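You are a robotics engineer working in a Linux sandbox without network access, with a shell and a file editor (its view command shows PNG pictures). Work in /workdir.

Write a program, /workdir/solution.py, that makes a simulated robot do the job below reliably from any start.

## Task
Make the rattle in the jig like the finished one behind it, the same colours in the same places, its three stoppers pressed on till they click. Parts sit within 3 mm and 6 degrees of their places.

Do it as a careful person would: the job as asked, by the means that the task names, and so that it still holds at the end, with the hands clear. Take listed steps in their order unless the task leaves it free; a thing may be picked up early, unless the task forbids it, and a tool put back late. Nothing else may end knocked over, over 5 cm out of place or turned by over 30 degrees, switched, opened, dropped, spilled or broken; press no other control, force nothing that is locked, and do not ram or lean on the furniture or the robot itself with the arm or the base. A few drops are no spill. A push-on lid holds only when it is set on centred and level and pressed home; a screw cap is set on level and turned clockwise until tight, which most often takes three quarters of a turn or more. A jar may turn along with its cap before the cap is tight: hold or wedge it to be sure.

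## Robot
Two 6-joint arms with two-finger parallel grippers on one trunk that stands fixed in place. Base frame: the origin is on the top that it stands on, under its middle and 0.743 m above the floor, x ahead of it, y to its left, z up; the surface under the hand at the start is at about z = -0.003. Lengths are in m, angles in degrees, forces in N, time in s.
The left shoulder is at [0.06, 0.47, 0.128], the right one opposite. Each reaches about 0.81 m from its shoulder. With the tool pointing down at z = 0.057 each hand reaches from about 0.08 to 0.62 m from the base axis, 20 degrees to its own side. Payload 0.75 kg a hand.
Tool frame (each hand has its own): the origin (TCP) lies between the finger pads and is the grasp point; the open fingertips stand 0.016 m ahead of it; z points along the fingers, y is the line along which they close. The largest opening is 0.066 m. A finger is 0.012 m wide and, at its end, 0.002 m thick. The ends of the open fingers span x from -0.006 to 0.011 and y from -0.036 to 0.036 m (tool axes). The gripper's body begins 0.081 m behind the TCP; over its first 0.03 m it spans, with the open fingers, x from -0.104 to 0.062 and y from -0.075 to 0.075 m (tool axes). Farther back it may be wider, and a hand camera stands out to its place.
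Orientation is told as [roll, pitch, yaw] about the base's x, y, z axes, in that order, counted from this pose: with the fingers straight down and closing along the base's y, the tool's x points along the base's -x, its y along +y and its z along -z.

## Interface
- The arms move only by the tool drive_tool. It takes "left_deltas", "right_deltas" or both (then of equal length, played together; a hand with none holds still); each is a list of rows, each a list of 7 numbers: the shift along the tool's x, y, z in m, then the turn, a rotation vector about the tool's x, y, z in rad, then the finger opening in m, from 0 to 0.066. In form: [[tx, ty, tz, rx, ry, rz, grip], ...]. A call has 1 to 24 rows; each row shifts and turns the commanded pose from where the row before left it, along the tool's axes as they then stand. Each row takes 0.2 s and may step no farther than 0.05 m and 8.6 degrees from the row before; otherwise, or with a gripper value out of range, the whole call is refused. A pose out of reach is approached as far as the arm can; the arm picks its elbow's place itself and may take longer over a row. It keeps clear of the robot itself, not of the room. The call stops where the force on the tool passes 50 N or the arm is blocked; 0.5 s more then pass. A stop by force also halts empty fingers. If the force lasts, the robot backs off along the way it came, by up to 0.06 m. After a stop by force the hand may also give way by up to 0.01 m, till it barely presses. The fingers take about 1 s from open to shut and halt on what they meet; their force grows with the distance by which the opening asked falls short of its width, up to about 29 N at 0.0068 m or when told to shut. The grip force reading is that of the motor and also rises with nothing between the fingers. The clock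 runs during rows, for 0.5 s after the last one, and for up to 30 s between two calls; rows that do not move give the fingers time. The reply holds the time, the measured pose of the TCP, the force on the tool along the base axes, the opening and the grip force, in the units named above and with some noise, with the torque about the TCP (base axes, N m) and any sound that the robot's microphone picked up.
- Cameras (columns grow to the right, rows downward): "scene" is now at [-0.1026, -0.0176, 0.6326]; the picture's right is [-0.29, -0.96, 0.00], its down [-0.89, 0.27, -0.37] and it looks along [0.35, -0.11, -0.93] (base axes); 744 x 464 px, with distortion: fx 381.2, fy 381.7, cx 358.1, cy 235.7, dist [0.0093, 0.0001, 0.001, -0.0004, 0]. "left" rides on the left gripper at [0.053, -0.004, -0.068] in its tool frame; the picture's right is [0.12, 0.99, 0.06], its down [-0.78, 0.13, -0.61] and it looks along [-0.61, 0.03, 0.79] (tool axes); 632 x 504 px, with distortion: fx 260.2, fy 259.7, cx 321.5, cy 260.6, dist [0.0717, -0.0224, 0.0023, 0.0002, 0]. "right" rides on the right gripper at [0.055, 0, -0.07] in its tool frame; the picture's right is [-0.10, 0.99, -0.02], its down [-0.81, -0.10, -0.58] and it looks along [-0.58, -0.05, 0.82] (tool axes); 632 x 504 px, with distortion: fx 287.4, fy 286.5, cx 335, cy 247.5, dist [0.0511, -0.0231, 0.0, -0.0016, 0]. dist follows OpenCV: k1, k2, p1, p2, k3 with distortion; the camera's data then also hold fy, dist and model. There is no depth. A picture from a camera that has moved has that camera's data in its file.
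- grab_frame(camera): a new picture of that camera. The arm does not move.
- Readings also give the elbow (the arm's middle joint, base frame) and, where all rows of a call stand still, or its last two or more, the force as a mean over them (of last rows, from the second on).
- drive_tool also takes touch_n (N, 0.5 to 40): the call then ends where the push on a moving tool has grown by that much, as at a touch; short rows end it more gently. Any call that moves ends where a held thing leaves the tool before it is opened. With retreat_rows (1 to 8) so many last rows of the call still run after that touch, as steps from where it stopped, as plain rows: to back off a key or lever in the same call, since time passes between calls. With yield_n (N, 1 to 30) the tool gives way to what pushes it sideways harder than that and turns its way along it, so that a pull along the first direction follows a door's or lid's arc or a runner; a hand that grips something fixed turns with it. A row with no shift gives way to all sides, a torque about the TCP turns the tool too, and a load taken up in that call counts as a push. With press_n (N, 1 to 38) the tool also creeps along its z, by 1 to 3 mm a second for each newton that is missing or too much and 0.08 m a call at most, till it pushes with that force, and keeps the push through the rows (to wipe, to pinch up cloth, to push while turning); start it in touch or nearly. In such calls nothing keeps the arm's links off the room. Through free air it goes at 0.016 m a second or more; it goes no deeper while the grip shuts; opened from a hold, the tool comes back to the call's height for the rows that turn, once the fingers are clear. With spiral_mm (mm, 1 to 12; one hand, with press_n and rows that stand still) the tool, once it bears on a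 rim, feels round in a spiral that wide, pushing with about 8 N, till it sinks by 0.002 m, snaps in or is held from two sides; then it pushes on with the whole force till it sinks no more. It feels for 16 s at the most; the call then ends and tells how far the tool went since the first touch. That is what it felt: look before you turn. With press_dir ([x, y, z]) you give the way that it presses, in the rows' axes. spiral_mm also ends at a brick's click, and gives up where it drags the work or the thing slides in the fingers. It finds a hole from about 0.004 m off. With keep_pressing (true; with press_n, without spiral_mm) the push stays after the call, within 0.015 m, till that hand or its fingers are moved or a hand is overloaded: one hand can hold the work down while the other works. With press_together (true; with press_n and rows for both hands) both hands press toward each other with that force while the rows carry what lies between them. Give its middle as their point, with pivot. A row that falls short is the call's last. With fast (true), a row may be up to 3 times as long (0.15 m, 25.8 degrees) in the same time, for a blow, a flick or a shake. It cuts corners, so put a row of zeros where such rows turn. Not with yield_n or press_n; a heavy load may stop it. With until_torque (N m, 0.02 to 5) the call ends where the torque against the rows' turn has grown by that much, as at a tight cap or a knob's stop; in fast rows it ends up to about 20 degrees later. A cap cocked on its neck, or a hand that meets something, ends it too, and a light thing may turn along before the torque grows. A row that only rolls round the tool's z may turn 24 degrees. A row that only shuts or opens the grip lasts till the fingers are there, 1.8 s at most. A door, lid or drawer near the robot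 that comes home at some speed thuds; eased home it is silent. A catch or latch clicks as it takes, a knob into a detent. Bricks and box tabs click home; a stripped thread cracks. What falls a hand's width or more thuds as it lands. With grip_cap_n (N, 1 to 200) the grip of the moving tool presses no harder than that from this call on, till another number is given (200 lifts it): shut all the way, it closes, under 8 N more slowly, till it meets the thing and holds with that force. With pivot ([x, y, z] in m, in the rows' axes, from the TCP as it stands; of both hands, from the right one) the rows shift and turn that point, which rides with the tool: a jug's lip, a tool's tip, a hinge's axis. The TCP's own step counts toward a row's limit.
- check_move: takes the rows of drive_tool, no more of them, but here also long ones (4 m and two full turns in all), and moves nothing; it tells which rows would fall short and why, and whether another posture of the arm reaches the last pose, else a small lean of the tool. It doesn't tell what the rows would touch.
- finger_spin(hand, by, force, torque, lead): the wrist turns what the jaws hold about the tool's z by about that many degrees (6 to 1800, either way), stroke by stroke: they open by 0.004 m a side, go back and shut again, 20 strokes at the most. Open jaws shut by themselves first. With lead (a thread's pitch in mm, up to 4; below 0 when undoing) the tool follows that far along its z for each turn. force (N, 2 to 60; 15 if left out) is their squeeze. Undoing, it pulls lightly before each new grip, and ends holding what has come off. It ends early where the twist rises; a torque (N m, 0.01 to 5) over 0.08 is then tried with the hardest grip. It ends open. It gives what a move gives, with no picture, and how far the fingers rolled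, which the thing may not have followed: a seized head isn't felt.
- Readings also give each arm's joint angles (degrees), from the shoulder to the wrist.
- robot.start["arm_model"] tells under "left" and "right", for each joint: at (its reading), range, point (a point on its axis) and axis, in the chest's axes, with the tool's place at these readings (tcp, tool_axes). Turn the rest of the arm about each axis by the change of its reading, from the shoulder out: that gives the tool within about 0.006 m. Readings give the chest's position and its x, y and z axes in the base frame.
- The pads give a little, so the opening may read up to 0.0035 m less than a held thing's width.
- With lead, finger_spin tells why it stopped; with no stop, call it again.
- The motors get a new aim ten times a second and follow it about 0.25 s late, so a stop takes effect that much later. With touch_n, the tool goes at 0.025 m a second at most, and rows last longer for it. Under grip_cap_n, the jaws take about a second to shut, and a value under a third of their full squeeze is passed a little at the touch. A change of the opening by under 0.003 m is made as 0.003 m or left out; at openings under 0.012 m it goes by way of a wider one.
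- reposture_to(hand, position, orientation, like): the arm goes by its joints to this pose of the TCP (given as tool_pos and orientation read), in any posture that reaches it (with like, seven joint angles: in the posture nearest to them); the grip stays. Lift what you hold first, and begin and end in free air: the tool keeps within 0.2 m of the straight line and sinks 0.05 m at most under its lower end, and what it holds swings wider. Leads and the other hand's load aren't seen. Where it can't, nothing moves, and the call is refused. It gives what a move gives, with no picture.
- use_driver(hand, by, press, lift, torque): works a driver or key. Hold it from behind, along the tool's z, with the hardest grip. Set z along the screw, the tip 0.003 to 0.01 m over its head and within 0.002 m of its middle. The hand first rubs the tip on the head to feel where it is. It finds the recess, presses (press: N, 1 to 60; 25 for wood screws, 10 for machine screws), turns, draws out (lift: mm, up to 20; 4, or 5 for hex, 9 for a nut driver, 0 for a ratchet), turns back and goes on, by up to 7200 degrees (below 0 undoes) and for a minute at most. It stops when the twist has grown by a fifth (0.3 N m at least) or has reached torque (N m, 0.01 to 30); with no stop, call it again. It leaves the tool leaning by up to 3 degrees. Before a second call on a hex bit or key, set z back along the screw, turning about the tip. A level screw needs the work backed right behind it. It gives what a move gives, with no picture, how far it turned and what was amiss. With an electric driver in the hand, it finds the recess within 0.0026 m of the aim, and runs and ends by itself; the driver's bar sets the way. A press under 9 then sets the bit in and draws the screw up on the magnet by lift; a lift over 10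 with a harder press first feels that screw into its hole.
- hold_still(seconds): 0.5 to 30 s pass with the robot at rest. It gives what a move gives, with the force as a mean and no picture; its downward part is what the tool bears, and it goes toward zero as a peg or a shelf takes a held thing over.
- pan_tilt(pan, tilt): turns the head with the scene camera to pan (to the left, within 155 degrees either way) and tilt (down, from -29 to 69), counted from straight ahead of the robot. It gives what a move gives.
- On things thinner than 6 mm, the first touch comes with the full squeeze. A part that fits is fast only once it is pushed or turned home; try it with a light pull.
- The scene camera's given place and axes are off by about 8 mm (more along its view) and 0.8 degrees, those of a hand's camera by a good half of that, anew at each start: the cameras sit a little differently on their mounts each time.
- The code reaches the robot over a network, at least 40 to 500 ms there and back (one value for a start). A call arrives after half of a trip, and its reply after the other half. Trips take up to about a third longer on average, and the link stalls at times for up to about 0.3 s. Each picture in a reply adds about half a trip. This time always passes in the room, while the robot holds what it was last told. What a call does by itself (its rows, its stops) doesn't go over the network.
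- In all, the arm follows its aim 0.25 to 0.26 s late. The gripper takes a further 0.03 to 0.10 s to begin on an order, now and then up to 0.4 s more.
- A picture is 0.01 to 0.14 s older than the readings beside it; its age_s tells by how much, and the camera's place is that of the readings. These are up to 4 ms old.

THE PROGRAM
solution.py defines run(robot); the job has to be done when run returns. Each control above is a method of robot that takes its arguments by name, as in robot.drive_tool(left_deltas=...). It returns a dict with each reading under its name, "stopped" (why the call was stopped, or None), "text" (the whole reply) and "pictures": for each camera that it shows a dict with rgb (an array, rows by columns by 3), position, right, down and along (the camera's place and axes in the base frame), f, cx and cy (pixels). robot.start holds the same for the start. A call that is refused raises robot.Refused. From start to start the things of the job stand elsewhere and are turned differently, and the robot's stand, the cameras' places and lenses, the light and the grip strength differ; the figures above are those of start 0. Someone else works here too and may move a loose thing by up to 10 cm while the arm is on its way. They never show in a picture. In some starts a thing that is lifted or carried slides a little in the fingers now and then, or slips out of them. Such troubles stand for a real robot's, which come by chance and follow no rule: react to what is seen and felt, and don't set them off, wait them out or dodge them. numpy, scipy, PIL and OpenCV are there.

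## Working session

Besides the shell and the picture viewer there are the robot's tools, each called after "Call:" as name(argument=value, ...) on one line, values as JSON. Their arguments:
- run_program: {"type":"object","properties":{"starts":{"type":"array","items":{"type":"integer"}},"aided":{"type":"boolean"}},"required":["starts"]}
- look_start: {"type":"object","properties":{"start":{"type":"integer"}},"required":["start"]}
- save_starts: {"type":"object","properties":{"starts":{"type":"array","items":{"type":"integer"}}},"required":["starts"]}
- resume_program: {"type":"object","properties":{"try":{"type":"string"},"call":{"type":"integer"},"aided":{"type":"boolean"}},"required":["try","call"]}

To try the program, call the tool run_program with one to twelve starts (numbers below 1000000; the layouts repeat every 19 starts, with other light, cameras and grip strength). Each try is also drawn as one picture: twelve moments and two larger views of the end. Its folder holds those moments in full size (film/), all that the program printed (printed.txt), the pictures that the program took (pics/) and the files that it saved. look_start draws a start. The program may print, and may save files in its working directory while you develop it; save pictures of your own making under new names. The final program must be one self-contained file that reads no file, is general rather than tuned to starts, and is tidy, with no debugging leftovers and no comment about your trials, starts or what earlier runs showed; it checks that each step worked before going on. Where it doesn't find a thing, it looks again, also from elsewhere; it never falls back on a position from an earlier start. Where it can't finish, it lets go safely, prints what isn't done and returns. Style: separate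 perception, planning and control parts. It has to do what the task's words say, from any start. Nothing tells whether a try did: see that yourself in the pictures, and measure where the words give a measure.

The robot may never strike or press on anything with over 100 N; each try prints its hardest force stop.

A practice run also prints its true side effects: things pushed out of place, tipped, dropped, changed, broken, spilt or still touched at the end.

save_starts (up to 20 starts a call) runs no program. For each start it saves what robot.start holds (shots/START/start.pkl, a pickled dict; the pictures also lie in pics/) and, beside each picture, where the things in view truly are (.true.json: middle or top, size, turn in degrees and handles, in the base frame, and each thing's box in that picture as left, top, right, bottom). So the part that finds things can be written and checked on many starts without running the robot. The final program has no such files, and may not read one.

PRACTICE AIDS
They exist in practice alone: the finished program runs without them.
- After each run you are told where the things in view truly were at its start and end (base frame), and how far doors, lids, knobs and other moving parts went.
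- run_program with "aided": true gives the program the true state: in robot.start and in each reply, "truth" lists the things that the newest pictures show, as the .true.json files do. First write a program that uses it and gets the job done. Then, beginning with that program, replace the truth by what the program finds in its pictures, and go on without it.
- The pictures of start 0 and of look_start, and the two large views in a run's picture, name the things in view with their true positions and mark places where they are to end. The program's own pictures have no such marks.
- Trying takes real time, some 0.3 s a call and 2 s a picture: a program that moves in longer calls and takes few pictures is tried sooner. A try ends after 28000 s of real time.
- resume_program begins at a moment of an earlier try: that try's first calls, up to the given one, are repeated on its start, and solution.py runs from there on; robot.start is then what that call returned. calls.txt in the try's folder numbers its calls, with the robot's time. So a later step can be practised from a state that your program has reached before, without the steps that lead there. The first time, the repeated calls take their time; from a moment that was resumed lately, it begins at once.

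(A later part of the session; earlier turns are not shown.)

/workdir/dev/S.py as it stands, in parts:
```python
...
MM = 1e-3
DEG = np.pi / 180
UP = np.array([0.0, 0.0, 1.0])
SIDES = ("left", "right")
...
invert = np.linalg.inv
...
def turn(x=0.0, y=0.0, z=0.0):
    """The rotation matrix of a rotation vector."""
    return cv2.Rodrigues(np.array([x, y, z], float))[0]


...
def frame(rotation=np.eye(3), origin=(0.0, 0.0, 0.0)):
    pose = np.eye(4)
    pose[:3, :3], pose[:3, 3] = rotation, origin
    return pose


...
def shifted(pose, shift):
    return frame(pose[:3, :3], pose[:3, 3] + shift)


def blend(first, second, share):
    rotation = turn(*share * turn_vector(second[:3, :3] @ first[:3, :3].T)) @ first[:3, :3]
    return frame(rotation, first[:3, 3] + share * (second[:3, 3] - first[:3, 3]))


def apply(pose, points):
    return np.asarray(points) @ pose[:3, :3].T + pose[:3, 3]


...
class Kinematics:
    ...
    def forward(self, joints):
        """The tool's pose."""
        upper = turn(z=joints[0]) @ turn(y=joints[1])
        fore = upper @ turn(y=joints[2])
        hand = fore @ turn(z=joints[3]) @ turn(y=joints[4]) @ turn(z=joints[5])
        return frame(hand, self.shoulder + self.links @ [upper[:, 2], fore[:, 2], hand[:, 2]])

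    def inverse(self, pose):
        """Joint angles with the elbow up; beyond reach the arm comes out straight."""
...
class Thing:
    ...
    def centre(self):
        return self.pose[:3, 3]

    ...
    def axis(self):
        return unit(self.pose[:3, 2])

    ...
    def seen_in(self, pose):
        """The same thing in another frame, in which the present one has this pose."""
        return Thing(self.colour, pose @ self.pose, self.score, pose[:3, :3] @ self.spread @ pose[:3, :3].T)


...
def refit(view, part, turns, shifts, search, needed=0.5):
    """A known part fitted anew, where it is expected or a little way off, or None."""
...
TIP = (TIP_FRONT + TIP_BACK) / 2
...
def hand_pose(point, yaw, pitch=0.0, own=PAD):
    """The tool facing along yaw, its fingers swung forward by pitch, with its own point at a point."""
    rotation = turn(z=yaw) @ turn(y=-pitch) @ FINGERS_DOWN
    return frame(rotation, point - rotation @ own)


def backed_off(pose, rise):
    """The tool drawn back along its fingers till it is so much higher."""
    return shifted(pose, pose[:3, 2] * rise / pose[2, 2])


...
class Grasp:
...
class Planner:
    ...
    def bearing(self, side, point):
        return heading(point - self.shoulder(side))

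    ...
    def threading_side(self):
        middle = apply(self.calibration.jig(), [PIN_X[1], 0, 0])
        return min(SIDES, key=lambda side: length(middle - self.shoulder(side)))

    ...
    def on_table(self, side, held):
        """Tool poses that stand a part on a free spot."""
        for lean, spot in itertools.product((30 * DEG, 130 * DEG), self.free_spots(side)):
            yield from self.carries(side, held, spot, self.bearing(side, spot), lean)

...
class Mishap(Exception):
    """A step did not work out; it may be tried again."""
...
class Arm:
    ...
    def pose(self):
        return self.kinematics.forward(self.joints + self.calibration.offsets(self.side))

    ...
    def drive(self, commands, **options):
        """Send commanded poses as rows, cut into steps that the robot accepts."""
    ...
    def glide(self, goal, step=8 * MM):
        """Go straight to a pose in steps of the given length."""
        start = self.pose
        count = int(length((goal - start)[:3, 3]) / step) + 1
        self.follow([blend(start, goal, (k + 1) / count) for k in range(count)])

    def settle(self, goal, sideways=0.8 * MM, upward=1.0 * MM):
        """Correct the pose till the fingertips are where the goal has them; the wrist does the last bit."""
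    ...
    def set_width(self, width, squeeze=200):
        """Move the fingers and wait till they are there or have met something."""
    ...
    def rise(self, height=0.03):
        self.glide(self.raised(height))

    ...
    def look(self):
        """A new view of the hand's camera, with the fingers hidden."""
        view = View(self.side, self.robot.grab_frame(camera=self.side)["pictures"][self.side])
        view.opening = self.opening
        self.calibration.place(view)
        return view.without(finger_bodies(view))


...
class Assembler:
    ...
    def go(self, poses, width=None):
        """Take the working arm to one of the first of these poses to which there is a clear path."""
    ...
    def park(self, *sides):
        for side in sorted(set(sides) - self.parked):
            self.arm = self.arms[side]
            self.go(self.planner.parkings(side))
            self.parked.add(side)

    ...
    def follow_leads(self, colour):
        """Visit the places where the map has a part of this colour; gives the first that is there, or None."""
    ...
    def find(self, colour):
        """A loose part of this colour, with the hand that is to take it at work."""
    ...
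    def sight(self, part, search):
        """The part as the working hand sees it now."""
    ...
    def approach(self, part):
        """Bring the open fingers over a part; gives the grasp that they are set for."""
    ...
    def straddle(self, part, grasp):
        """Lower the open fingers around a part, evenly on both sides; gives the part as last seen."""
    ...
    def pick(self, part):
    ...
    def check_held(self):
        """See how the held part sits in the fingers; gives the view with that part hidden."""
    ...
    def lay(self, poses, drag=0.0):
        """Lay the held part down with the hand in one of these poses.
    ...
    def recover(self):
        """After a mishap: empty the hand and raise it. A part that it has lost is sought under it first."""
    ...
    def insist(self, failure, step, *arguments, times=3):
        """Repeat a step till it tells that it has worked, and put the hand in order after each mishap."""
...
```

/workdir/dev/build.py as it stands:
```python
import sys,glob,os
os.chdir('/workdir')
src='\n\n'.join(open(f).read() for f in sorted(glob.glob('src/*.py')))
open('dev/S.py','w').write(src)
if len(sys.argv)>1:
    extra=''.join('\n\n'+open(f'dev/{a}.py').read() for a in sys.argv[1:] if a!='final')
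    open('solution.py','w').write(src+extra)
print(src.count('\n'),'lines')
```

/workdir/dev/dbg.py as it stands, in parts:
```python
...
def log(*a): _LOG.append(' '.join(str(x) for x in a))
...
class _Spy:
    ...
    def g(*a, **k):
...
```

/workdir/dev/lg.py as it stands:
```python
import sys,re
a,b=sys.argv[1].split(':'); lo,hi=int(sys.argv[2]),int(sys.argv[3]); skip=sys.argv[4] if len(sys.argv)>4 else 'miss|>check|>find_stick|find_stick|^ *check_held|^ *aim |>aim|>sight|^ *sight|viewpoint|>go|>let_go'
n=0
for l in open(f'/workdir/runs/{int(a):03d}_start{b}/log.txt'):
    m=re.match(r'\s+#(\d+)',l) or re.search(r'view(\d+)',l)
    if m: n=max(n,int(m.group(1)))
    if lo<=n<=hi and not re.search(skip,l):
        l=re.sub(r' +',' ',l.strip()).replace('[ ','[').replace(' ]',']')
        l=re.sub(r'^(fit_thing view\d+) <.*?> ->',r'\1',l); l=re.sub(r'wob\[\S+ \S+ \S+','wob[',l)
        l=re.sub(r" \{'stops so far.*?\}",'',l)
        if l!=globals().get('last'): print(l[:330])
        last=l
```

Call:
resume_program(try="039_start238", call=335)

```text
start 238: the program ran to its end; ended at 1107 s after 297 calls; force stops 0; side effects: none; picture: runs/040_start238/film.png
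truly, at the start (base frame, m): red bottle top middle [0.212, -0.282, 0.023], turned 112.0 degrees; white bead middle [0.318, 0.336, 0.018], turned -141.0 degrees; yellow bottle top middle [0.187, -0.227, 0.023], turned -75.0 degrees; green bottle top middle [0.292, -0.311, 0.023], turned -52.0 degrees; black bead middle [0.241, 0.243, 0.007], turned -146.0 degrees; red bottle top middle [0.269, -0.256, 0.023], turned 108.0 degrees; yellow bottle top middle [0.246, -0.201, 0.023], turned 122.0 degrees; blue bead middle [0.285, 0.159, 0.007], turned -105.0 degrees; green bottle top middle [0.235, -0.336, 0.023], turned 104.0 degrees; stopper middle [0.315, 0.298, 0.018], turned -57.0 degrees; stopper middle [0.345, 0.316, 0.018], turned 77.0 degrees; stopper middle [0.359, 0.449, 0.007], turned -51.0 degrees; rattle stick middle [0.342, 0.027, 0.034], turned 91.0 degrees; finished rattle middle [0.112, 0.024, 0.108], turned 91.0 degrees; bottle top board middle [0.241, -0.269, 0.011], turned 114.0 degrees; bead board middle [0.366, 0.345, 0.008], turned 82.0 degrees
truly, at the end (base frame, m): red bottle top middle [0.344, 0.009, 0.023], turned -120.0 degrees; white bead middle [0.344, 0.009, 0.034], turned 37.0 degrees; yellow bottle top middle [0.343, 0.133, 0.023], turned 48.0 degrees; green bottle top middle [0.342, 0.134, 0.04], turned 176.0 degrees; black bead middle [0.343, 0.071, 0.034], turned 51.0 degrees; red bottle top middle [0.342, 0.071, 0.04], turned 37.0 degrees; yellow bottle top middle [0.344, 0.009, 0.04], turned 137.0 degrees; blue bead middle [0.342, 0.133, 0.034], turned 82.0 degrees; green bottle top middle [0.344, 0.071, 0.023], turned -108.0 degrees; stopper middle [0.315, 0.298, 0.018], turned -57.0 degrees; stopper middle [0.4, 0.369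, 0.018], turned 77.0 degrees; stopper middle [0.359, 0.449, 0.007], turned -51.0 degrees; bead board middle [0.366, 0.345, 0.008], turned 82.0 degrees; bottle top board middle [0.243, -0.264, 0.011], turned 115.0 degrees
calls 632 cpu 47 filled [3, 3, 3] 450pick 470pick 487pick 510pick 534pick
```

```bash
cd /workdir/dev; python3 lg.py 40:238 335 560 'miss|fit_thing|locate|>go|go ->|sight|>approach|inspect|find|mount|recover|>pick' | grep -B2 -A5 "straddled" | cut -c1-150 | grep -v "w66" | head -90; cat /tmp/bx2.txt
```

```text
#355 t613 r n1 [241.9 -237. 38.8] [-1.2, 0.4, 135.5] F [-0.2, -1.3, 5.5] w43.5>43.0/0.0
#356 t615 r n6 [244.1 -234.1 26.2] [-1.9, 0.3, 135.6] F [2.2, 3.5, 28.2] w43.5>44.0/2.8
straddled yellow [0.6 4.2 -2.] ax [-0.5 -0. -57.3]
#358 t617 r n3 [243.9 -233.4 26.2] [-2.1, 0.0, 135.6] F [-1.4, 0.1, 20.5] w22.5>27.8/31.9 {'grip_cap_n': 200}
#359 t619 r n3 [243.9 -233.3 26.2] [-2.1, 0.0, 135.6] F [-2.8, -0.2, 20.4] w22.5>27.8/31.9 {'grip_cap_n': 200}
#360 t620 r n3 [244.1 -233.1 26.2] [-2.2, 0.0, 135.6] F [-1.8, 0.3, 22.3] w22.5>28.5/5.6 {'grip_cap_n': 4}
#361 t622 r n6 [243.2 -235.3 57.4] [-0.9, 0.3, 135.7] F [-0.3, -1.2, -9.6] w22.5>28.6/5.8
>check_held
--
#372 t646 l n4 [344.4 -22.5 34.1] [4.1, 1.3, 88.8] F [9.1, -14.1, 1.6] w43.7>44.2/0.0
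learn_from_jig view373 -> [340.2 28.4 1.5]y-270t[0. -0.] 217/251 wob[ 0.1 0. -0.2 0.6 0.7 0.] tab1.7 s0.958 0.1s
straddled yellow [0.6 -0. -7.4] ax [-0.6 -0. -57.3]
#374 t649 l n3 [344.1 -22.4 33.] [4.1, 1.2, 88.8] F [-0.2, 1.4, -0.2] w22.5>28.6/6.6 {'grip_cap_n': 6}
#375 t650 l n3 [344.1 -22.4 33.] [4.1, 1.2, 88.8] F [0.4, 1.3, 0.5] w22.5>28.6/6.8 {'grip_cap_n': 6}
#376 t652 l n3 [344.1 -22.4 33.] [4.1, 1.2, 88.8] F [-0.3, 0.7, 0.3] w22.5>28.3/12.3 {'grip_cap_n': 12}
#377 t653 l n4 [342.9 -22.2 63.2] [4.2, 1.2, 88.4] F [-0.4, 2.2, -6.3] w22.5>28.3/12.9
>check_held
--
#413 t717 r n6 [262. -289.1 24.8] [-1.0, -43.7, 120.7] F [4.6, -4.2, 11.0] w43.5>43.8/0.9
#415 t718 r n1 [261. -287.5 24.4] [0.0, -43.6, 119.4] F [4.2, -5.5, 15.3] w43.5>43.4/0.1
straddled red [1. 2.3 1.6] ax [41.5 -0.6 39.5]
#419 t723 r n3 [258.7 -285.7 24.2] [0.2, -43.9, 119.6] F [5.1, -3.4, 17.0] w22.5>29.0/4.4 {'grip_cap_n': 6}
#420 t724 r n3 [258.8 -285.7 24.2] [0.1, -43.9, 119.7] F [5.3, -3.2, 17.0] w22.5>29.0/4.0 {'grip_cap_n': 6}
#421 t726 r n3 [258.7 -285.6 24.2] [0.0, -43.9, 119.8] F [5.5, -1.6, 18.0] w22.5>28.6/10.0 {'grip_cap_n': 12}
#422 t727 r n4 [258.7 -286.9 46.7] [1.0, -43.3, 119.2] F [-2.5, -0.8, -9.5] w22.5>28.5/9.6
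>check_held
--
#444 t774 l n1 [288. -12.5 31.2] [-0.2, 3.7, -0.4] F [-0.3, 1.0, -6.5] w43.5>43.0/0.1
#445 t776 l n6 [287.4 -13.7 17.8] [-1.1, 3.7, -0.2] F [5.4, -12.9, 11.5] w43.5>43.4/1.1
straddled red [-0.3 1.8 -2.3] ax [-0.8 -0.6 -57.3]
#447 t779 l n3 [289. -14. 21.4] [-1.5, 3.7, -0.3] F [-1.4, 0.0, 12.4] w22.5>25.0/15.8 {'grip_cap_n': 200}
#448 t780 l n3 [289. -14. 21.4] [-1.5, 3.7, -0.3] F [-0.3, -0.6, 11.6] w22.5>25.0/16.1 {'grip_cap_n': 200}
#449 t782 l n3 [289. -13.9 21.4] [-1.5, 3.7, -0.3] F [-5.6, 12.6, 9.0] w22.5>25.3/4.1 {'grip_cap_n': 4}
#450 t784 l n6 [288.6 -14.4 34.1] [-1.0, 4.2, -0.4] F [3.0, -5.2, 1.7] w22.5>24.0/0.1 stopped in row 4 (left hand): the held thing left the tool; the 
!! pick Mishap('stopped in row 4 (left hand): the held thing left the tool; the commanded pose is now the measured one')
--
#466 t817 l n1 [289.3 -14.5 31.] [-0.5, 4.1, -0.5] F [8.6, -20.5, -1.3] w43.5>43.0/0.0
#467 t819 l n6 [289.6 -14.2 17.5] [-0.8, 4.2, -0.1] F [4.4, -9.5, 16.7] w43.5>43.8/2.5
straddled red [0.4 0.2 -2.6] ax [-0.6 -0.3 -57.3]
#469 t822 l n3 [291.8 -15.6 22.] [-1.5, 3.8, 0.3] F [-3.3, 5.7, 12.9] w22.5>23.7/9.4 {'grip_cap_n': 200}
#470 t823 l n3 [291.8 -15.6 22.] [-1.5, 3.8, 0.3] F [-4.0, 6.2, 11.6] w22.5>23.7/9.4 {'grip_cap_n': 200}
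!! pick Mishap('the fingers have not closed squarely on the part')
#471 t825 l n3 [291.2 -16.7 22.1] [-1.8, 4.0, 0.3] F [-3.4, 5.6, 11.2] w40.5>40.3/0.2 {'grip_cap_n': 200}
#472 t826 l n4 [290. -13.2 39.2] [-0.4, 4.5, 0.2] F [-0.1, 0.3, -7.3] w40.5>40.6/0.1
--
#480 t844 l n1 [281.1 -9. 31.4] [0.6, -4.4, 179.8] F [8.5, -18.1, -2.9] w43.5>43.5/0.1
#481 t846 l n6 [282. -9.3 17.7] [0.9, -4.0, 179.9] F [3.8, -11.9, 14.6] w43.5>44.0/1.1
straddled red [-0.9 -1.3 -2.2] ax [-0.3 0.5 -57.3]
#483 t849 l n3 [282.7 -8. 17.8] [0.8, -3.7, 180.0] F [4.0, -8.4, 15.6] w22.5>27.5/32.5 {'grip_cap_n': 200}
#484 t850 l n3 [282.7 -8.1 17.8] [0.8, -3.7, 180.0] F [4.0, -9.2, 15.6] w22.5>27.5/31.6 {'grip_cap_n': 200}
#485 t851 l n3 [282.8 -8.3 17.5] [0.9, -3.6, 180.0] F [4.3, -8.9, 14.2] w22.5>28.5/6.7 {'grip_cap_n': 4}
#486 t853 l n3 [282.8 -8.3 17.5] [0.9, -3.6, 180.0] F [4.4, -8.6, 15.1] w22.5>28.5/6.6 {'grip_cap_n': 4}
#487 t855 l n6 [282.7 -9.9 34.4] [0.3, -4.2, 179.6] F [2.2, -4.5, 0.1] w22.5>22.9/0.0 stopped in row 4 (left hand): the held thing left the tool; the 
--
#504 t890 l n1 [290.1 -9.4 29.6] [-0.4, 4.4, -0.5] F [-0.7, -0.3, -7.5] w43.5>43.8/0.0
#505 t891 l n5 [288.9 -12.6 17.7] [-1.1, 3.6, -0.1] F [0.4, -0.3, 7.2] w43.5>44.0/0.9
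straddled red [-0.8 3.7 -2.5] ax [-1. -0.6 -57.3]
#507 t894 l n3 [290.2 -12.3 21.1] [-1.4, 3.4, -0.1] F [3.0, -4.5, 13.7] w22.5>25.4/17.6 {'grip_cap_n': 200}
#508 t896 l n3 [290.2 -12.3 21.1] [-1.4, 3.4, -0.1] F [3.0, -3.9, 13.4] w22.5>25.4/17.4 {'grip_cap_n': 200}
#509 t897 l n3 [290.2 -12.3 21.1] [-1.4, 3.4, -0.1] F [-4.8, 11.5, 7.2] w22.5>25.9/5.4 {'grip_cap_n': 4}
#510 t899 l n6 [288.7 -11.7 34.6] [-0.9, 3.8, -0.4] F [1.3, -3.9, 0.5] w22.5>21.4/0.0 stopped in row 4 (left hand): the held thing left the tool; the 
!! pick Mishap('stopped in row 4 (left hand): the held thing left the tool; the commanded pose is now the measured one')
--
#530 t937 l n1 [282.2 -13. 31.] [0.8, -4.1, 179.4] F [-1.0, 0.7, 1.7] w43.5>43.0/0.1
#531 t939 l n6 [283.2 -14.1 17.5] [0.8, -3.8, 179.7] F [-5.8, 14.6, 10.2] w43.5>43.4/0.8
straddled red [-1.3 -1.7 -2.3] ax [0.2 0.5 -57.3]
#533 t942 l n3 [284.7 -15.6 21.7] [1.4, -3.2, 179.9] F [-4.2, 10.2, 13.4] w22.5>23.7/7.2 {'grip_cap_n': 200}
#534 t943 l n3 [284.7 -15.6 21.7] [1.4, -3.2, 179.9] F [-3.8, 10.1, 14.2] w22.5>23.7/6.8 {'grip_cap_n': 200}
!! pick Mishap('the fingers have not closed squarely on the part')
#535 t945 l n3 [284.3 -18.1 21.7] [1.8, -3.1, 179.8] F [-3.2, 5.4, 11.9] w40.5>40.2/0.1 {'grip_cap_n': 200}
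#536 t946 l n4 [281.6 -13.6 37.6] [0.4, -4.0, 179.5] F [-0.9, 0.3, -7.5] w40.5>40.6/0.1
--
#549 t968 l n1 [288.5 -8.3 34.3] [-0.7, 3.8, -0.4] F [8.8, -18.0, -2.2] w43.5>43.5/0.0
#550 t970 l n6 [287.7 -8.5 17.7] [-1.0, 3.8, -0.1] F [5.7, -10.7, 15.5] w43.5>44.3/2.3
straddled red [-0.3 0.3 -2.4] ax [-0.9 -0.6 -57.3]
#552 t973 l n3 [289.5 -8.3 20.2] [-1.1, 3.6, 0.2] F [-0.9, 4.3, 12.5] w22.5>25.9/19.5 {'grip_cap_n': 200}
#553 t974 l n3 [289.5 -8.3 20.2] [-1.1, 3.7, 0.2] F [-1.9, 3.5, 12.4] w22.5>25.9/20.0 {'grip_cap_n': 200}
#554 t976 l n3 [289.4 -8.9 19.1] [-1.3, 3.7, 0.3] F [2.3, -2.3, 9.9] w22.5>27.4/3.7 {'grip_cap_n': 4}
#555 t977 l n3 [289.3 -8.9 19.1] [-1.4, 3.7, 0.3] F [2.5, -2.4, 10.8] w22.5>27.4/3.4 {'grip_cap_n': 4}
#556 t979 l n6 [288.3 -8.1 49.7] [-0.4, 4.4, -0.1] F [0.3, 1.4, -7.2] w22.5>27.4/3.7
red 18/0/0 | yellow 20/0/0 | green 15/3/1 | white 7/1/1 | black 9/2/2 | blue 10/5/0 | orange 41/1/1
```

View /workdir/dev/v.png

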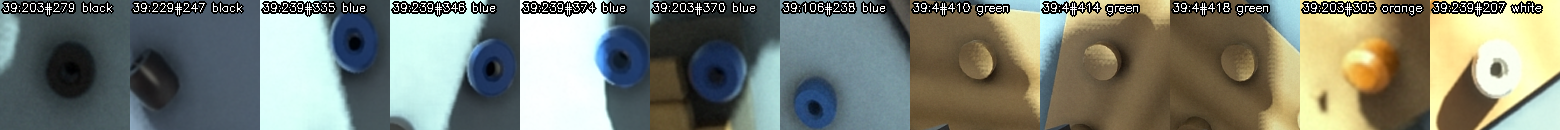

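```bash
cd /workdir && ls dev/*.py | tr '\n' ' ' | sed 's/dev\///g; s/\.py//g'; echo; ls runs/034_start*/ | head -12; cat runs/034_start*/printed.txt | head -40; cat dev/faults.py
```

```text
S S_old ba0 ba1 bad base bm build bx cr dbg ed er err1 exp1 exp2 exp3 exp4 exp5 faults fing fits fr jb jf jf2 ld lg ly mont ms mv p2 pics pk plot pr pr2 rec res rp st t1 t10 t11 t12 t13 t14 t15 t16 t17 t18 t19 t2 t20 t21 t22 t23 t24 t25 t26 t27 t28 t29 t3 t30 t31 t32 t33 t4 t40 t41 t42 t43 t44 t45 t5 t6 t7 t70 t71 t72 t73 t74 t75 t76 t77 t78 t79 t8 t80 t81 t9 th th2 unused vis why 
calls.txt
film
film.png
log.txt
pics
printed.txt
rec.pkl
solution.py
calls 946 cpu 12 filled [2, 2, 2]
# development only: let go of some parts in mid carry
_go = Assembler.go; _FAULT = {}
def _faulty_go(self, poses, width=None):
    if not _FAULT:
        rng = np.random.default_rng(int(self.robot.start["pictures"]["scene"]["rgb"].sum()) % 99991)
        _FAULT.update({CAP: rng.integers(12), BEAD: rng.integers(3), STOPPER: rng.integers(3), 'rng': rng})
    if self.held is not None:
        _FAULT[self.held.shape] -= 1
        if _FAULT[self.held.shape] == -1:
            arm = self.arm; path = self.planner.route(arm.side, arm.pose, next(iter(poses)), arm.opening)
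            arm.follow(path[:1 + _FAULT['rng'].integers(len(path))])
            arm.set_width(arm.opening + 6 * MM); arm.set_width(arm.opening - 13 * MM); _ERR.append('F' + self.held.colour)
            raise Mishap('fault')
    return _go(self, poses, width)
Assembler.go = _faulty_go
```

```bash
cd /workdir && tail -42 runs/034_start*/solution.py | cut -c1-220 | grep -v "^_S\|^_ST"; grep -h "EXP\|TRIAL" runs/034_start*/log.txt | cut -c1-120 | head -50
```

```text
    try: _run(_Spy(robot))
    except BaseException: log(traceback.format_exc()); print(traceback.format_exc()[-90:])
    finally:
        open('log.txt', 'w').write('\n'.join(_LOG))
        print('calls', _N[0], 'cpu', round(time.process_time()), 'filled', _JOB[0].calibration.filled, *_ERR[:12])
        pickle.dump(dict(rec=_REC, snap=_SNAP, truth=_TRUTH, start={k: v for k, v in robot.start.items() if k != 'pictures'}), open('rec.pkl', 'wb'))

import base64, zlib
def _ainit(self, robot):
    kinematics = {side: Kinematics(_ST["arm_model"][side], _ST["chest position"]) for side in SIDES}
    self.robot = robot; self.calibration = Calibration(kinematics, None); self.bench = Bench(self.calibration); self.planner = Planner(self.bench)
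    robot.start = _ST; self.arms = {side: Arm(robot, side, self.calibration) for side in SIDES}; _JOB.append(self); _restore(self, _S)
Assembler.__init__ = _ainit
def _assemble(self):
    todo = [(l, p) for l, p in itertools.product(range(4), range(3)) if self.calibration.filled[p] <= l][:1]
    for layer, pin in todo:
        self.insist("part failed", self.mount, self.pattern[pin][layer], pin, times=8); self.bench.missing = None
        if LAYERS[layer] is STOPPER: self.insist("no click", self.press_home, pin, times=6)
Assembler.assemble = _assemble
def _assemble(self):
    part = self.find("yellow"); arm = self.arm; self.bench.parts.remove(part)
    for k in range(45):
        extra = (0, 2, -2, 1, -1)[k % 5] * MM
        yaw = self.planner.bearing(arm.side, part.centre) + (k // 5 * 13 - 30) * DEG
        grasp = Grasp(hand_pose(part.centre, yaw, 0, TIP - (6.5 * MM + extra) * UP), 2 * part.radius + 14 * MM, 0, False, False)
        self.go([backed_off(grasp.pose, 22 * MM)], grasp.opening)
        near = self.straddle(part, grasp)
        rel = (apply(invert(arm.pose), near.centre) - TIP) * 1e3
        arm.set_width(2 * part.radius - 7 * MM, 6)
        bad = abs(arm.opening - 2 * part.radius) > 2 * MM
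        if bad: arm.look()
        log('TRIAL', _N[0], round(yaw / DEG), rel, round(arm.opening * 1e3, 1), 'BAD' * int(bad))
        arm.set_width(grasp.opening); arm.rise(0.02)
        part = self.sight(near, 6 * MM); part.pose[:3, :3] = np.eye(3) * self.calibration.scale; part.pose[2, 3] = self.calibration.table + 24.2 * MM * self.calibration.scale
Assembler.assemble = _assemble
_sw = Arm.set_width
def _sw2(s, *a):
    try: _sw(s, *a)
    except Mishap: pass
Arm.set_width = _sw2
TRIAL 327 -61 [-0.4 -0.4 -6.9] 28.8 
TRIAL 348 -61 [ 0.5 -0.1 -9.8] 24.8 BAD
TRIAL 366 -61 [ 0.1 -0.4 -5.3] 28.4 
TRIAL 381 -61 [ 0.6  0.1 -6.5] 28.4 
TRIAL 395 -60 [-0.3 -0.7 -6.5] 26.4 BAD
TRIAL 412 -47 [-0.7 -0.1 -7.4] 29.6 
TRIAL 424 -47 [ 0.4  0.5 -9.6] 29.2 
TRIAL 434 -48 [ 1.   0.5 -4.6] 29.6 
TRIAL 449 -48 [-0.  -0.6 -7.4] 29.2 
TRIAL 459 -48 [ 1.1 -0.7 -6.4] 29.2 
TRIAL 469 -35 [-1.4  0.4 -6.9] 29.6 
TRIAL 479 -35 [-0.4 -0.6 -9.4] 29.6 
TRIAL 495 -36 [-1.  -0.  -5.7] 29.2 
TRIAL 508 -36 [ 0.2 -0.3 -6.5] 29.2 
TRIAL 528 -36 [-0.1 -0.7 -5.1] 29.6 
TRIAL 548 -23 [ 0.8 -0.  -5.7] 26.4 BAD
TRIAL 563 -23 [ 0.8  0.  -8.1] 28.0 
TRIAL 578 -23 [-0.2 -0.5 -4.8] 28.4 
TRIAL 589 -22 [ 0.9  0.  -8.2] 25.6 BAD
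TRIAL 606 -22 [-0.7 -0.5 -5.4] 28.0 
TRIAL 616 -9 [-0.4 -0.6 -7.4] 29.6 
TRIAL 626 -9 [-0.7 -0.3 -8.7] 28.0 
TRIAL 636 -10 [-0.4  0.6 -5.2] 29.6 
TRIAL 647 -10 [-0.1 -0.4 -6.5] 29.6 
TRIAL 660 -10 [ 0.1 -0.3 -5.7] 29.2 
TRIAL 671 3 [-0.6 -0.3 -7.6] 24.8 BAD
TRIAL 682 4 [ 0.5  0.4 -8.3] 28.4 
TRIAL 696 4 [-0.1  0.1 -3.6] 28.0 
TRIAL 710 4 [ 0.1 -0.2 -8.8] 28.4 
TRIAL 724 4 [ 0.6 -0.7 -5.9] 26.4 BAD
TRIAL 734 17 [ 0.3 -0.  -6.1] 29.2 
TRIAL 744 17 [ 0.7  0.6 -8.9] 29.6 
TRIAL 757 17 [ 0.1 -0.4 -5. ] 29.2 
TRIAL 772 17 [ 0.1  0.3 -6.2] 29.6 
TRIAL 789 17 [-0.7  0.  -4.9] 29.2 
TRIAL 805 30 [-0.4 -0.5 -5.6] 29.2 
TRIAL 815 30 [ 0.5 -0.1 -9.7] 29.6 
TRIAL 830 30 [ 0.3 -0.4 -3.8] 26.4 BAD
TRIAL 840 30 [-0.7  0.7 -8.5] 29.6 
TRIAL 853 30 [ 0.6 -0.5 -5.1] 29.6 
TRIAL 872 43 [ 0.3  0.3 -5.6] 27.6 
TRIAL 897 43 [-0.2  0.3 -8.8] 28.4 
TRIAL 907 43 [-0.8  0.2 -4.5] 28.4 
TRIAL 930 43 [-0.7 -0.  -6.4] 28.4 
TRIAL 942 43 [-0.7  0.4 -5.8] 28.4 
```

```bash
cd /workdir && cat > dev/exp6.py <<'EOF'
# experiment: ways of closing on a cap on its pedestal
def _sw(arm, *a):
    try: arm.set_width(*a)
    except Mishap: pass
    return round(arm.opening * 1e3, 1)
def _assemble(self):
    self.insist("jig", self.find_jig_and_stand)
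    for side in sorted(SIDES, key=lambda side: side != self.planner.threading_side()):
        self.insist("cal", self.calibrate, side)
    self.insist("survey", self.survey)
    rng = np.random.default_rng(int(self.robot.start["pictures"]["scene"]["rgb"].sum()) % 99991)
    order = [v for _ in range(4) for v in rng.permutation(list("abcdefgh"))]
    part = None; used = []; colours = itertools.cycle(["red", "green", "yellow"])
    for k, v in enumerate(order):
        try:
            for _ in range(8):
                if part is not None: break
                self.tried = [u for u in used for _ in range(5)]
                part = self.follow_leads(next(colours))
                if part is not None and (part.axis[2] < 0.99 or part.centre[2] - self.calibration.table < 0.018): used.append(part.centre); part = None
            if part is None: return
            arm = self.arm; R = 2 * part.radius
            yaw = self.planner.bearing(arm.side, part.centre) + rng.uniform(-40, 40) * DEG
            own = TIP - (4.7 if v == 'h' else 6.5) * MM * UP + np.array([{'e': -3, 'f': 3}.get(v, 0) * MM, 0, 0])
            grasp = Grasp(hand_pose(part.centre, yaw, 20 * DEG * (v == 'g'), own), R + 14 * MM, 0, False, False)
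            self.go([backed_off(grasp.pose, 22 * MM)], grasp.opening)
            near = self.straddle(part, grasp)
            rel = (apply(invert(arm.pose), near.centre) - TIP) * 1e3
            for rep in range(4):
                if rep: arm.drive([arm.command @ frame(turn(z=6 * DEG))])
                if v == 'd': _sw(arm, R + 4 * MM)
                a = _sw(arm, R - 4 * MM) if v == 'c' else _sw(arm, R - 7 * MM, {'b': 2, 'd': 4}.get(v, 6))
                bad = abs(a - R * 1e3) > 2.7
                b = a if bad else _sw(arm, R - 7 * MM, 12)
                bad = abs(b - R * 1e3) > 2.7
                log('TRIAL', v, rep, int(bad), round(a - R * 1e3, 1), round(b - R * 1e3, 1), *rel.round(1), _N[0])
                _sw(arm, grasp.opening)
                if bad: break
            arm.rise(0.02)
            seen = refit(arm.look(), near, np.radians([5, 5, 8]), 2 * MM, 6 * MM, 0.8)
            if seen is None or seen.axis[2] < 0.99 or k % 6 == 5:
                if k % 6 != 5: log('SPOILT', v)
                used.append(part.centre); part = None
            else: part.pose[:2, 3] = near.pose[:2, 3]
        except Mishap:
            used.append(part.centre); part = None
            self.recover()
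Assembler.assemble = _assemble
EOF
python3 dev/build.py dbg exp6
```

```text
1904 lines
```

Call:
run_program(starts=[40,75,118,66,63,120])

```text
start 40: the program ran to its end; ended at 1162 s after 904 calls; force stops 0; side effects: none; picture: runs/041_start40/film.png
truly, at the start (base frame, m): red bottle top middle [0.362, 0.239, 0.021], turned -72.0 degrees; white bead middle [0.187, -0.338, 0.017], turned 72.0 degrees; yellow bottle top middle [0.302, 0.231, 0.021], turned -74.0 degrees; green bottle top middle [0.368, 0.178, 0.021], turned 108.0 degrees; black bead middle [0.304, -0.263, 0.005], turned -81.0 degrees; red bottle top middle [0.305, 0.173, 0.021], turned 109.0 degrees; yellow bottle top middle [0.373, 0.119, 0.021], turned -72.0 degrees; blue bead middle [0.435, -0.51, 0.005], turned -96.0 degrees; green bottle top middle [0.314, 0.113, 0.021], turned -90.0 degrees; stopper middle [0.243, -0.368, 0.017], turned -177.0 degrees; stopper middle [0.252, -0.429, 0.017], turned -34.0 degrees; stopper middle [0.261, -0.463, 0.017], turned -52.0 degrees; bottle top board middle [0.337, 0.175, 0.01], turned -84.0 degrees; rattle stick middle [0.325, -0.102, 0.033], turned -93.0 degrees; finished rattle middle [0.555, -0.113, 0.106], turned -93.0 degrees; bead board middle [0.243, -0.413, 0.006], turned -88.0 degrees
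truly, at the end (base frame, m): red bottle top middle [0.372, 0.248, 0.021], turned -87.0 degrees; white bead middle [0.187, -0.338, 0.017], turned 72.0 degrees; yellow bottle top middle [0.312, 0.243, 0.021], turned -60.0 degrees; green bottle top middle [0.378, 0.189, 0.021], turned 108.0 degrees; black bead middle [0.304, -0.263, 0.005], turned -81.0 degrees; red bottle top middle [0.317, 0.182, 0.021], turned 117.0 degrees; yellow bottle top middle [0.385, 0.132, 0.021], turned -71.0 degrees; blue bead middle [0.435, -0.51, 0.005], turned -96.0 degrees; green bottle top middle [0.324, 0.123, 0.021], turned -96.0 degrees; stopper middle [0.243, -0.368, 0.017], turned -177.0 degrees; stopper middle [0.252, -0.429, 0.017], turned -34.0 degrees; stopper middle [0.261, -0.463, 0.017], turned -52.0 degrees; bead board middle [0.243, -0.413, 0.006], turned -88.0 degrees; bottle top board middle [0.348, 0.187, 0.01], turned -84.0 degrees; rattle stick middle [0.325, -0.102, 0.033], turned -93.0 degrees
calls 904 cpu 31 filled [0, 0, 0]

start 75: the program ran to its end; ended at 1307 s after 960 calls; force stops 0; side effects: none; picture: runs/041_start75/film.png
truly, at the start (base frame, m): red bottle top middle [0.344, 0.163, 0.022], turned 65.0 degrees; white bead middle [0.285, -0.215, 0.006], turned -172.0 degrees; yellow bottle top middle [0.394, 0.27, 0.022], turned -124.0 degrees; green bottle top middle [0.401, 0.137, 0.022], turned 67.0 degrees; black bead middle [0.328, -0.342, 0.006], turned -165.0 degrees; red bottle top middle [0.368, 0.216, 0.022], turned 57.0 degrees; yellow bottle top middle [0.426, 0.191, 0.022], turned -115.0 degrees; blue bead middle [0.316, -0.14, 0.006], turned 85.0 degrees; green bottle top middle [0.45, 0.245, 0.022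], turned 64.0 degrees; stopper middle [0.178, -0.214, 0.017], turned -54.0 degrees; stopper middle [0.213, -0.286, 0.017], turned 136.0 degrees; stopper middle [0.219, -0.35, 0.017], turned -8.0 degrees; finished rattle middle [0.484, -0.071, 0.107], turned -95.0 degrees; rattle stick middle [0.255, -0.051, 0.033], turned -95.0 degrees; bottle top board middle [0.397, 0.203, 0.011], turned -114.0 degrees; bead board middle [0.197, -0.299, 0.007], turned -93.0 degrees
truly, at the end (base frame, m): red bottle top middle [0.34, 0.171, 0.022], turned 70.0 degrees; white bead middle [0.285, -0.215, 0.006], turned -172.0 degrees; yellow bottle top middle [0.388, 0.279, 0.022], turned -126.0 degrees; green bottle top middle [0.396, 0.146, 0.022], turned 59.0 degrees; black bead middle [0.328, -0.342, 0.006], turned -165.0 degrees; red bottle top middle [0.364, 0.226, 0.022], turned 66.0 degrees; yellow bottle top middle [0.419, 0.2, 0.022], turned -107.0 degrees; blue bead middle [0.316, -0.14, 0.006], turned 85.0 degrees; green bottle top middle [0.444, 0.252, 0.022], turned 58.0 degrees; stopper middle [0.178, -0.214, 0.017], turned -54.0 degrees; stopper middle [0.213, -0.286, 0.017], turned 136.0 degrees; stopper middle [0.219, -0.35, 0.017], turned -8.0 degrees; bead board middle [0.197, -0.299, 0.007], turned -93.0 degrees; bottle top board middle [0.392, 0.212, 0.011], turned -114.0 degrees
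calls 960 cpu 28 filled [0, 0, 0]

start 118: the program ran to its end; ended at 1088 s after 913 calls; force stops 0; side effects: none; picture: runs/041_start118/film.png
truly, at the start (base frame, m): red bottle top middle [0.357, 0.354, 0.014], turned 73.0 degrees; white bead middle [0.187, -0.366, -0.002], turned 88.0 degrees; yellow bottle top middle [0.419, 0.297, 0.014], turned 93.0 degrees; green bottle top middle [0.359, 0.295, 0.014], turned -81.0 degrees; black bead middle [0.165, -0.209, -0.002], turned 60.0 degrees; red bottle top middle [0.419, 0.358, 0.014], turned 87.0 degrees; yellow bottle top middle [0.36, 0.237, 0.014], turned 88.0 degrees; blue bead middle [0.37, -0.265, -0.002], turned -117.0 degrees; green bottle top middle [0.421, 0.24, 0.014], turned -87.0 degrees; stopper middle [0.303, -0.202, 0.009], turned 116.0 degrees; stopper middle [0.304, -0.306, 0.009], turned -29.0 degrees; stopper middle [0.302, -0.425, -0.002], turned 3.0 degrees; rattle stick middle [0.253, -0.004, 0.025], turned -89.0 degrees; finished rattle middle [0.483, -0.001, 0.099], turned -89.0 degrees; bottle top board middle [0.389, 0.297, 0.003], turned -89.0 degrees; bead board middle [0.278, -0.284, -0.001], turned -87.0 degrees
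truly, at the end (base frame, m): red bottle top middle [0.36, 0.361, 0.014], turned 90.0 degrees; white bead middle [0.187, -0.366, -0.002], turned 88.0 degrees; yellow bottle top middle [0.423, 0.303, 0.014], turned 99.0 degrees; green bottle top middle [0.362, 0.303, 0.014], turned -74.0 degrees; black bead middle [0.165, -0.209, -0.002], turned 60.0 degrees; red bottle top middle [0.422, 0.364, 0.014], turned 75.0 degrees; yellow bottle top middle [0.364, 0.243, 0.014], turned 79.0 degrees; blue bead middle [0.37, -0.265, -0.002], turned -117.0 degrees; green bottle top middle [0.426, 0.244, 0.014], turned -110.0 degrees; stopper middle [0.303, -0.202, 0.009], turned 116.0 degrees; stopper middle [0.304, -0.306, 0.009], turned -29.0 degrees; stopper middle [0.302, -0.425, -0.002], turned 3.0 degrees; bead board middle [0.278, -0.284, -0.001], turned -87.0 degrees; bottle top board middle [0.393, 0.303, 0.003], turned -88.0 degrees
calls 913 cpu 27 filled [0, 0, 0]

start 66: the program ran to its end; ended at 1271 s after 865 calls; force stops 0; side effects: none; picture: runs/041_start66/film.png
truly, at the start (base frame, m): red bottle top middle [0.234, 0.16, 0.02], turned -141.0 degrees; white bead middle [0.372, -0.332, 0.016], turned -170.0 degrees; yellow bottle top middle [0.337, 0.241, 0.02], turned -129.0 degrees; green bottle top middle [0.282, 0.266, 0.02], turned 59.0 degrees; black bead middle [0.425, -0.199, 0.005], turned -72.0 degrees; red bottle top middle [0.259, 0.212, 0.02], turned 51.0 degrees; yellow bottle top middle [0.314, 0.19, 0.02], turned 58.0 degrees; blue bead middle [0.279, -0.452, 0.005], turned -174.0 degrees; green bottle top middle [0.289, 0.137, 0.02], turned 78.0 degrees; stopper middle [0.347, -0.284, 0.016], turned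 -82.0 degrees; stopper middle [0.348, -0.326, 0.016], turned -59.0 degrees; stopper middle [0.373, -0.486, 0.005], turned -6.0 degrees; rattle stick middle [0.309, -0.059, 0.031], turned -89.0 degrees; finished rattle middle [0.538, -0.043, 0.106], turned -89.0 degrees; bottle top board middle [0.286, 0.201, 0.009], turned -113.0 degrees; bead board middle [0.328, -0.348, 0.005], turned -87.0 degrees
truly, at the end (base frame, m): red bottle top middle [0.241, 0.168, 0.02], turned -147.0 degrees; white bead middle [0.372, -0.332, 0.016], turned -170.0 degrees; yellow bottle top middle [0.349, 0.244, 0.02], turned -142.0 degrees; green bottle top middle [0.297, 0.27, 0.02], turned 58.0 degrees; black bead middle [0.425, -0.199, 0.005], turned -72.0 degrees; red bottle top middle [0.269, 0.22, 0.02], turned 42.0 degrees; yellow bottle top middle [0.323, 0.193, 0.02], turned 48.0 degrees; blue bead middle [0.279, -0.452, 0.005], turned -174.0 degrees; green bottle top middle [0.3, 0.138, 0.021], turned 78.0 degrees; stopper middle [0.347, -0.284, 0.016], turned -82.0 degrees; stopper middle [0.348, -0.326, 0.016], turned -59.0 degrees; stopper middle [0.373, -0.486, 0.005], turned -6.0 degrees; bead board middle [0.328, -0.348, 0.005], turned -87.0 degrees; bottle top board middle [0.296, 0.206, 0.009], turned -118.0 degrees
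calls 865 cpu 30 filled [0, 0, 0]

start 63: the program ran to its end; ended at 1480 s after 932 calls; force stops 0; side effects: none; picture: runs/041_start63/film.png
truly, at the start (base frame, m): red bottle top middle [0.372, 0.114, 0.022], turned -145.0 degrees; white bead middle [0.131, -0.196, 0.006], turned 153.0 degrees; yellow bottle top middle [0.423, 0.076, 0.022], turned 45.0 degrees; green bottle top middle [0.499, 0.172, 0.022], turned -141.0 degrees; black bead middle [-0.061, -0.111, 0.006], turned 134.0 degrees; red bottle top middle [0.448, 0.21, 0.022], turned 68.0 degrees; yellow bottle top middle [0.463, 0.124, 0.022], turned -115.0 degrees; blue bead middle [0.16, -0.115, 0.006], turned -174.0 degrees; green bottle top middle [0.411, 0.163, 0.022], turned 49.0 degrees; stopper middle [0.028, -0.206, 0.017], turned 61.0 degrees; stopper middle [-0.004, -0.25, 0.017], turned -67.0 degrees; stopper middle [-0.043, -0.315, 0.017], turned -123.0 degrees; finished rattle middle [0.354, -0.146, 0.106], turned -131.0 degrees; bottle top board middle [0.437, 0.143, 0.011], turned -128.0 degrees; rattle stick middle [0.18, 0.005, 0.034], turned -131.0 degrees; bead board middle [-0.018, -0.264, 0.007], turned -109.0 degrees
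truly, at the end (base frame, m): red bottle top middle [0.389, 0.137, 0.022], turned -134.0 degrees; white bead middle [0.131, -0.196, 0.006], turned 153.0 degrees; yellow bottle top middle [0.438, 0.099, 0.022], turned 54.0 degrees; green bottle top middle [0.518, 0.19, 0.022], turned -138.0 degrees; black bead middle [-0.061, -0.111, 0.006], turned 134.0 degrees; red bottle top middle [0.467, 0.231, 0.022], turned 26.0 degrees; yellow bottle top middle [0.477, 0.144, 0.022], turned -133.0 degrees; blue bead middle [0.16, -0.115, 0.006], turned -174.0 degrees; green bottle top middle [0.428, 0.184, 0.022], turned 11.0 degrees; stopper middle [0.028, -0.206, 0.017], turned 61.0 degrees; stopper middle [-0.004, -0.25, 0.017], turned -67.0 degrees; stopper middle [-0.043, -0.315, 0.017], turned -123.0 degrees; finished rattle middle [0.354, -0.146, 0.106], turned -131.0 degrees; bead board middle [-0.018, -0.264, 0.007], turned -109.0 degrees; rattle stick middle [0.18, 0.005, 0.034], turned -131.0 degrees; bottle top board middle [0.453, 0.165, 0.011], turned -130.0 degrees
calls 932 cpu 25 filled [0, 0, 0]

start 120: the program ran to its end; ended at 1193 s after 909 calls; force stops 0; side effects: none; picture: runs/041_start120/film.png
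truly, at the start (base frame, m): red bottle top middle [0.372, 0.114, 0.022], turned -145.0 degrees; white bead middle [0.131, -0.196, 0.006], turned 153.0 degrees; yellow bottle top middle [0.423, 0.076, 0.022], turned 45.0 degrees; green bottle top middle [0.498, 0.172, 0.022], turned -141.0 degrees; black bead middle [-0.06, -0.111, 0.006], turned 134.0 degrees; red bottle top middle [0.448, 0.21, 0.022], turned 68.0 degrees; yellow bottle top middle [0.463, 0.124, 0.022], turned -115.0 degrees; blue bead middle [0.16, -0.114, 0.006], turned -174.0 degrees; green bottle top middle [0.411, 0.164, 0.022], turned 49.0 degrees; stopper middle [0.028, -0.206, 0.017], turned 61.0 degrees; stopper middle [-0.004, -0.25, 0.017], turned -67.0 degrees; stopper middle [-0.043, -0.315, 0.017], turned -123.0 degrees; finished rattle middle [0.354, -0.145, 0.106], turned -131.0 degrees; rattle stick middle [0.18, 0.005, 0.034], turned -131.0 degrees; bottle top board middle [0.437, 0.143, 0.011], turned -128.0 degrees
truly, at the end (base frame, m): red bottle top middle [0.38, 0.121, 0.022], turned -135.0 degrees; white bead middle [0.131, -0.196, 0.006], turned 153.0 degrees; yellow bottle top middle [0.431, 0.082, 0.022], turned 45.0 degrees; green bottle top middle [0.505, 0.18, 0.022], turned -132.0 degrees; black bead middle [-0.06, -0.111, 0.006], turned 134.0 degrees; red bottle top middle [0.453, 0.217, 0.022], turned 74.0 degrees; yellow bottle top middle [0.467, 0.129, 0.022], turned -133.0 degrees; blue bead middle [0.16, -0.114, 0.006], turned -174.0 degrees; green bottle top middle [0.417, 0.168, 0.022], turned 49.0 degrees; stopper middle [0.028, -0.206, 0.017], turned 61.0 degrees; stopper middle [-0.004, -0.25, 0.017], turned -67.0 degrees; stopper middle [-0.043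, -0.315, 0.017], turned -123.0 degrees; finished rattle middle [0.354, -0.145, 0.106], turned -131.0 degrees; bead board middle [-0.018, -0.264, 0.007], turned -109.0 degrees; rattle stick middle [0.18, 0.005, 0.034], turned -131.0 degrees; bottle top board middle [0.442, 0.15, 0.011], turned -127.0 degrees
calls 909 cpu 25 filled [0, 0, 0]
```

```bash
cd /workdir && cat > dev/t82.py <<'EOF'
import glob,sys,numpy as np,collections
R=collections.defaultdict(list); S=collections.Counter()
for d in sorted(glob.glob(f'/workdir/runs/{int(sys.argv[1]):03d}_*')):
    for l in open(d+'/log.txt'):
        w=l.split()
        if w[:1]==['TRIAL']: R[w[1]].append([float(x) for x in w[2:]]+[int(d.split('start')[1])])
        if w[:1]==['SPOILT']: S[w[1]]+=1
for v in sorted(R):
    a=np.array(R[v]); g=a[a[:,1]==0]
    print(v,len(a),'bad',int(a[:,1].sum()),'first',int(a[a[:,0]==0,1].sum()),'/',int((a[:,0]==0).sum()),'stage2',int(((a[:,1]==1)&(a[:,2]>-2.7)).sum()),'spoilt',S[v],'open',g[:,2].mean().round(2),g[:,3].mean().round(2),g[:,3].std().round(2),'rel',a[:,4:7].mean(0).round(1),[int(a[a[:,-1]==s,1].sum()) for s in np.unique(a[:,-1])])
EOF
python3 dev/t82.py 41
```

```text
a 85 bad 9 first 0 / 24 stage2 1 spoilt 0 open -0.08 -0.34 0.46 rel [-0.1  0.  -6.5] [2, 2, 0, 2, 2, 1]
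b 82 bad 9 first 2 / 24 stage2 1 spoilt 2 open 0.07 -0.41 0.44 rel [ 0.1  0.1 -6.6] [1, 3, 2, 0, 1, 2]
c 81 bad 10 first 1 / 24 stage2 1 spoilt 0 open -0.67 -0.57 0.46 rel [ 0.1  0.  -6.7] [1, 1, 2, 3, 1, 2]
d 76 bad 11 first 3 / 24 stage2 0 spoilt 0 open -0.07 -0.49 0.59 rel [ 0.  -0.1 -6.8] [1, 1, 1, 2, 3, 3]
e 82 bad 8 first 2 / 24 stage2 0 spoilt 0 open -0.17 -0.46 0.48 rel [-3.  -0.  -6.6] [2, 2, 1, 0, 2, 1]
f 81 bad 14 first 1 / 24 stage2 1 spoilt 0 open -0.18 -0.47 0.49 rel [ 3.1  0.1 -6.5] [2, 3, 3, 2, 3, 1]
g 82 bad 9 first 2 / 24 stage2 1 spoilt 0 open -0.28 -0.54 0.59 rel [-0.1  0.1 -6.6] [1, 2, 2, 1, 1, 2]
h 86 bad 5 first 3 / 24 stage2 0 spoilt 0 open -0.2 -0.42 0.47 rel [ 0.1 -0.  -4.7] [1, 1, 1, 1, 1, 0]
```

```bash
cd /workdir; cat > dev/exp7.py <<'EOF'
# experiment: ways of pinching a cap off the table
def _wind(self, hardest):
    start, joints = self.kinematics.inverse(self.command), self.kinematics.inverse(self.pose)
    levers = np.array([(apply(self.pose, TIP) - apply(self.kinematics.forward(joints + step), TIP))[2] / 1e-5
                       for step in 1e-5 * np.eye(6)])
    used = 0
    for force in np.arange(6, 64, 6):
        if self.push > hardest: break
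        self.drive([self.kinematics.forward(start + force * levers / self.STIFFNESS)]); used = force
    return start, used
_VAR = dict(a=(0, (200, 4)), b=(20, (200, 4)), c=(30, (200, 4)), d=(25, (200, 10)), e=(20, (16, 4)), f=(30, (200,)), g=(10, (10,)))
def _assemble(self):
    self.insist("jig", self.find_jig_and_stand)
    for side in sorted(SIDES, key=lambda side: side != self.planner.threading_side()):
        self.insist("cal", self.calibrate, side)
    self.insist("survey", self.survey)
    rng = np.random.default_rng(int(self.robot.start["pictures"]["scene"]["rgb"].sum()) % 99991)
    def first():
        self.pick(self.find("green")); self.lay(self.planner.on_table(self.arm.side, self.held)); return True
    self.insist("first", first, times=6)
    for v in [v for _ in range(4) for v in rng.permutation(list(_VAR))]:
        stage, info = 0, []
        self.setbacks = int(rng.integers(5)); self.tried = []; self.passed = None
        part = self.find("green"); arm = self.arm
        if part.axis[2] < 0.95: return
        try:
            grasp = self.approach(part); push, squeezes = _VAR[v]
            if push:
                near = self.sight(part, 8 * MM); pose = shifted(grasp.pose, near.centre - part.centre)
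                arm.glide(shifted(pose, UP * 8 * MM)); arm.settle(shifted(pose, UP * 4 * MM), 1 * MM, 2 * MM)
                arm.glide(shifted(pose, -UP * 2 * MM), 2 * MM)
                info.append(arm.push)
                start, used = _wind(arm, push); info.append(used)
                near = self.sight(near, 4 * MM)
            else:
                near = self.straddle(part, grasp); info += [0, 0]
            z = arm.pose[2, 3]; info += [arm.push, *((apply(invert(arm.pose), near.centre) - TIP) * 1e3).round(1)]
            stage = 1
            for n, squeeze in enumerate(squeezes):
                arm.set_width(2 * part.radius - 7 * MM, squeeze)
                if n == 0: info += [round((arm.opening - 2 * part.radius) * 1e3, 1), round((arm.pose[2, 3] - z) * 1e3, 1), arm.push]
            stage = 2
            if push: arm.drive([blend(arm.command, arm.kinematics.forward(start), share) for share in (0.25, 0.5, 0.75, 1.0)])
            if abs(arm.opening - 2 * part.radius) > 5 * MM: raise Mishap('square')
            stage = 3
            held = near.seen_in(invert(arm.pose)); held.pose[1, 3] = 0
            arm.rise(0.04); stage = 4
            self.held = held; self.check_held(); stage = 5
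            self.bench.parts.remove(part)
            self.park(arm.side); stage = 6
            self.lay(self.planner.on_table(arm.side, self.held)); why = ''
        except Mishap as e:
            why = 'force' if 'force' in str(e) else 'left' if 'left the' in str(e) else 'other'
            if stage < 5 and not arm.gripping: self.held = None
            for _ in range(3):
                try: self.recover(); break
                except Mishap: pass
        log('TRIAL', v, stage, why or '-', _N[0], *info)
Assembler.assemble = _assemble
Assembler.set_down = lambda self: self.lay(self.planner.on_table(self.arm.side, self.held))
EOF
python3 dev/build.py dbg exp7
```

```text
1904 lines
```

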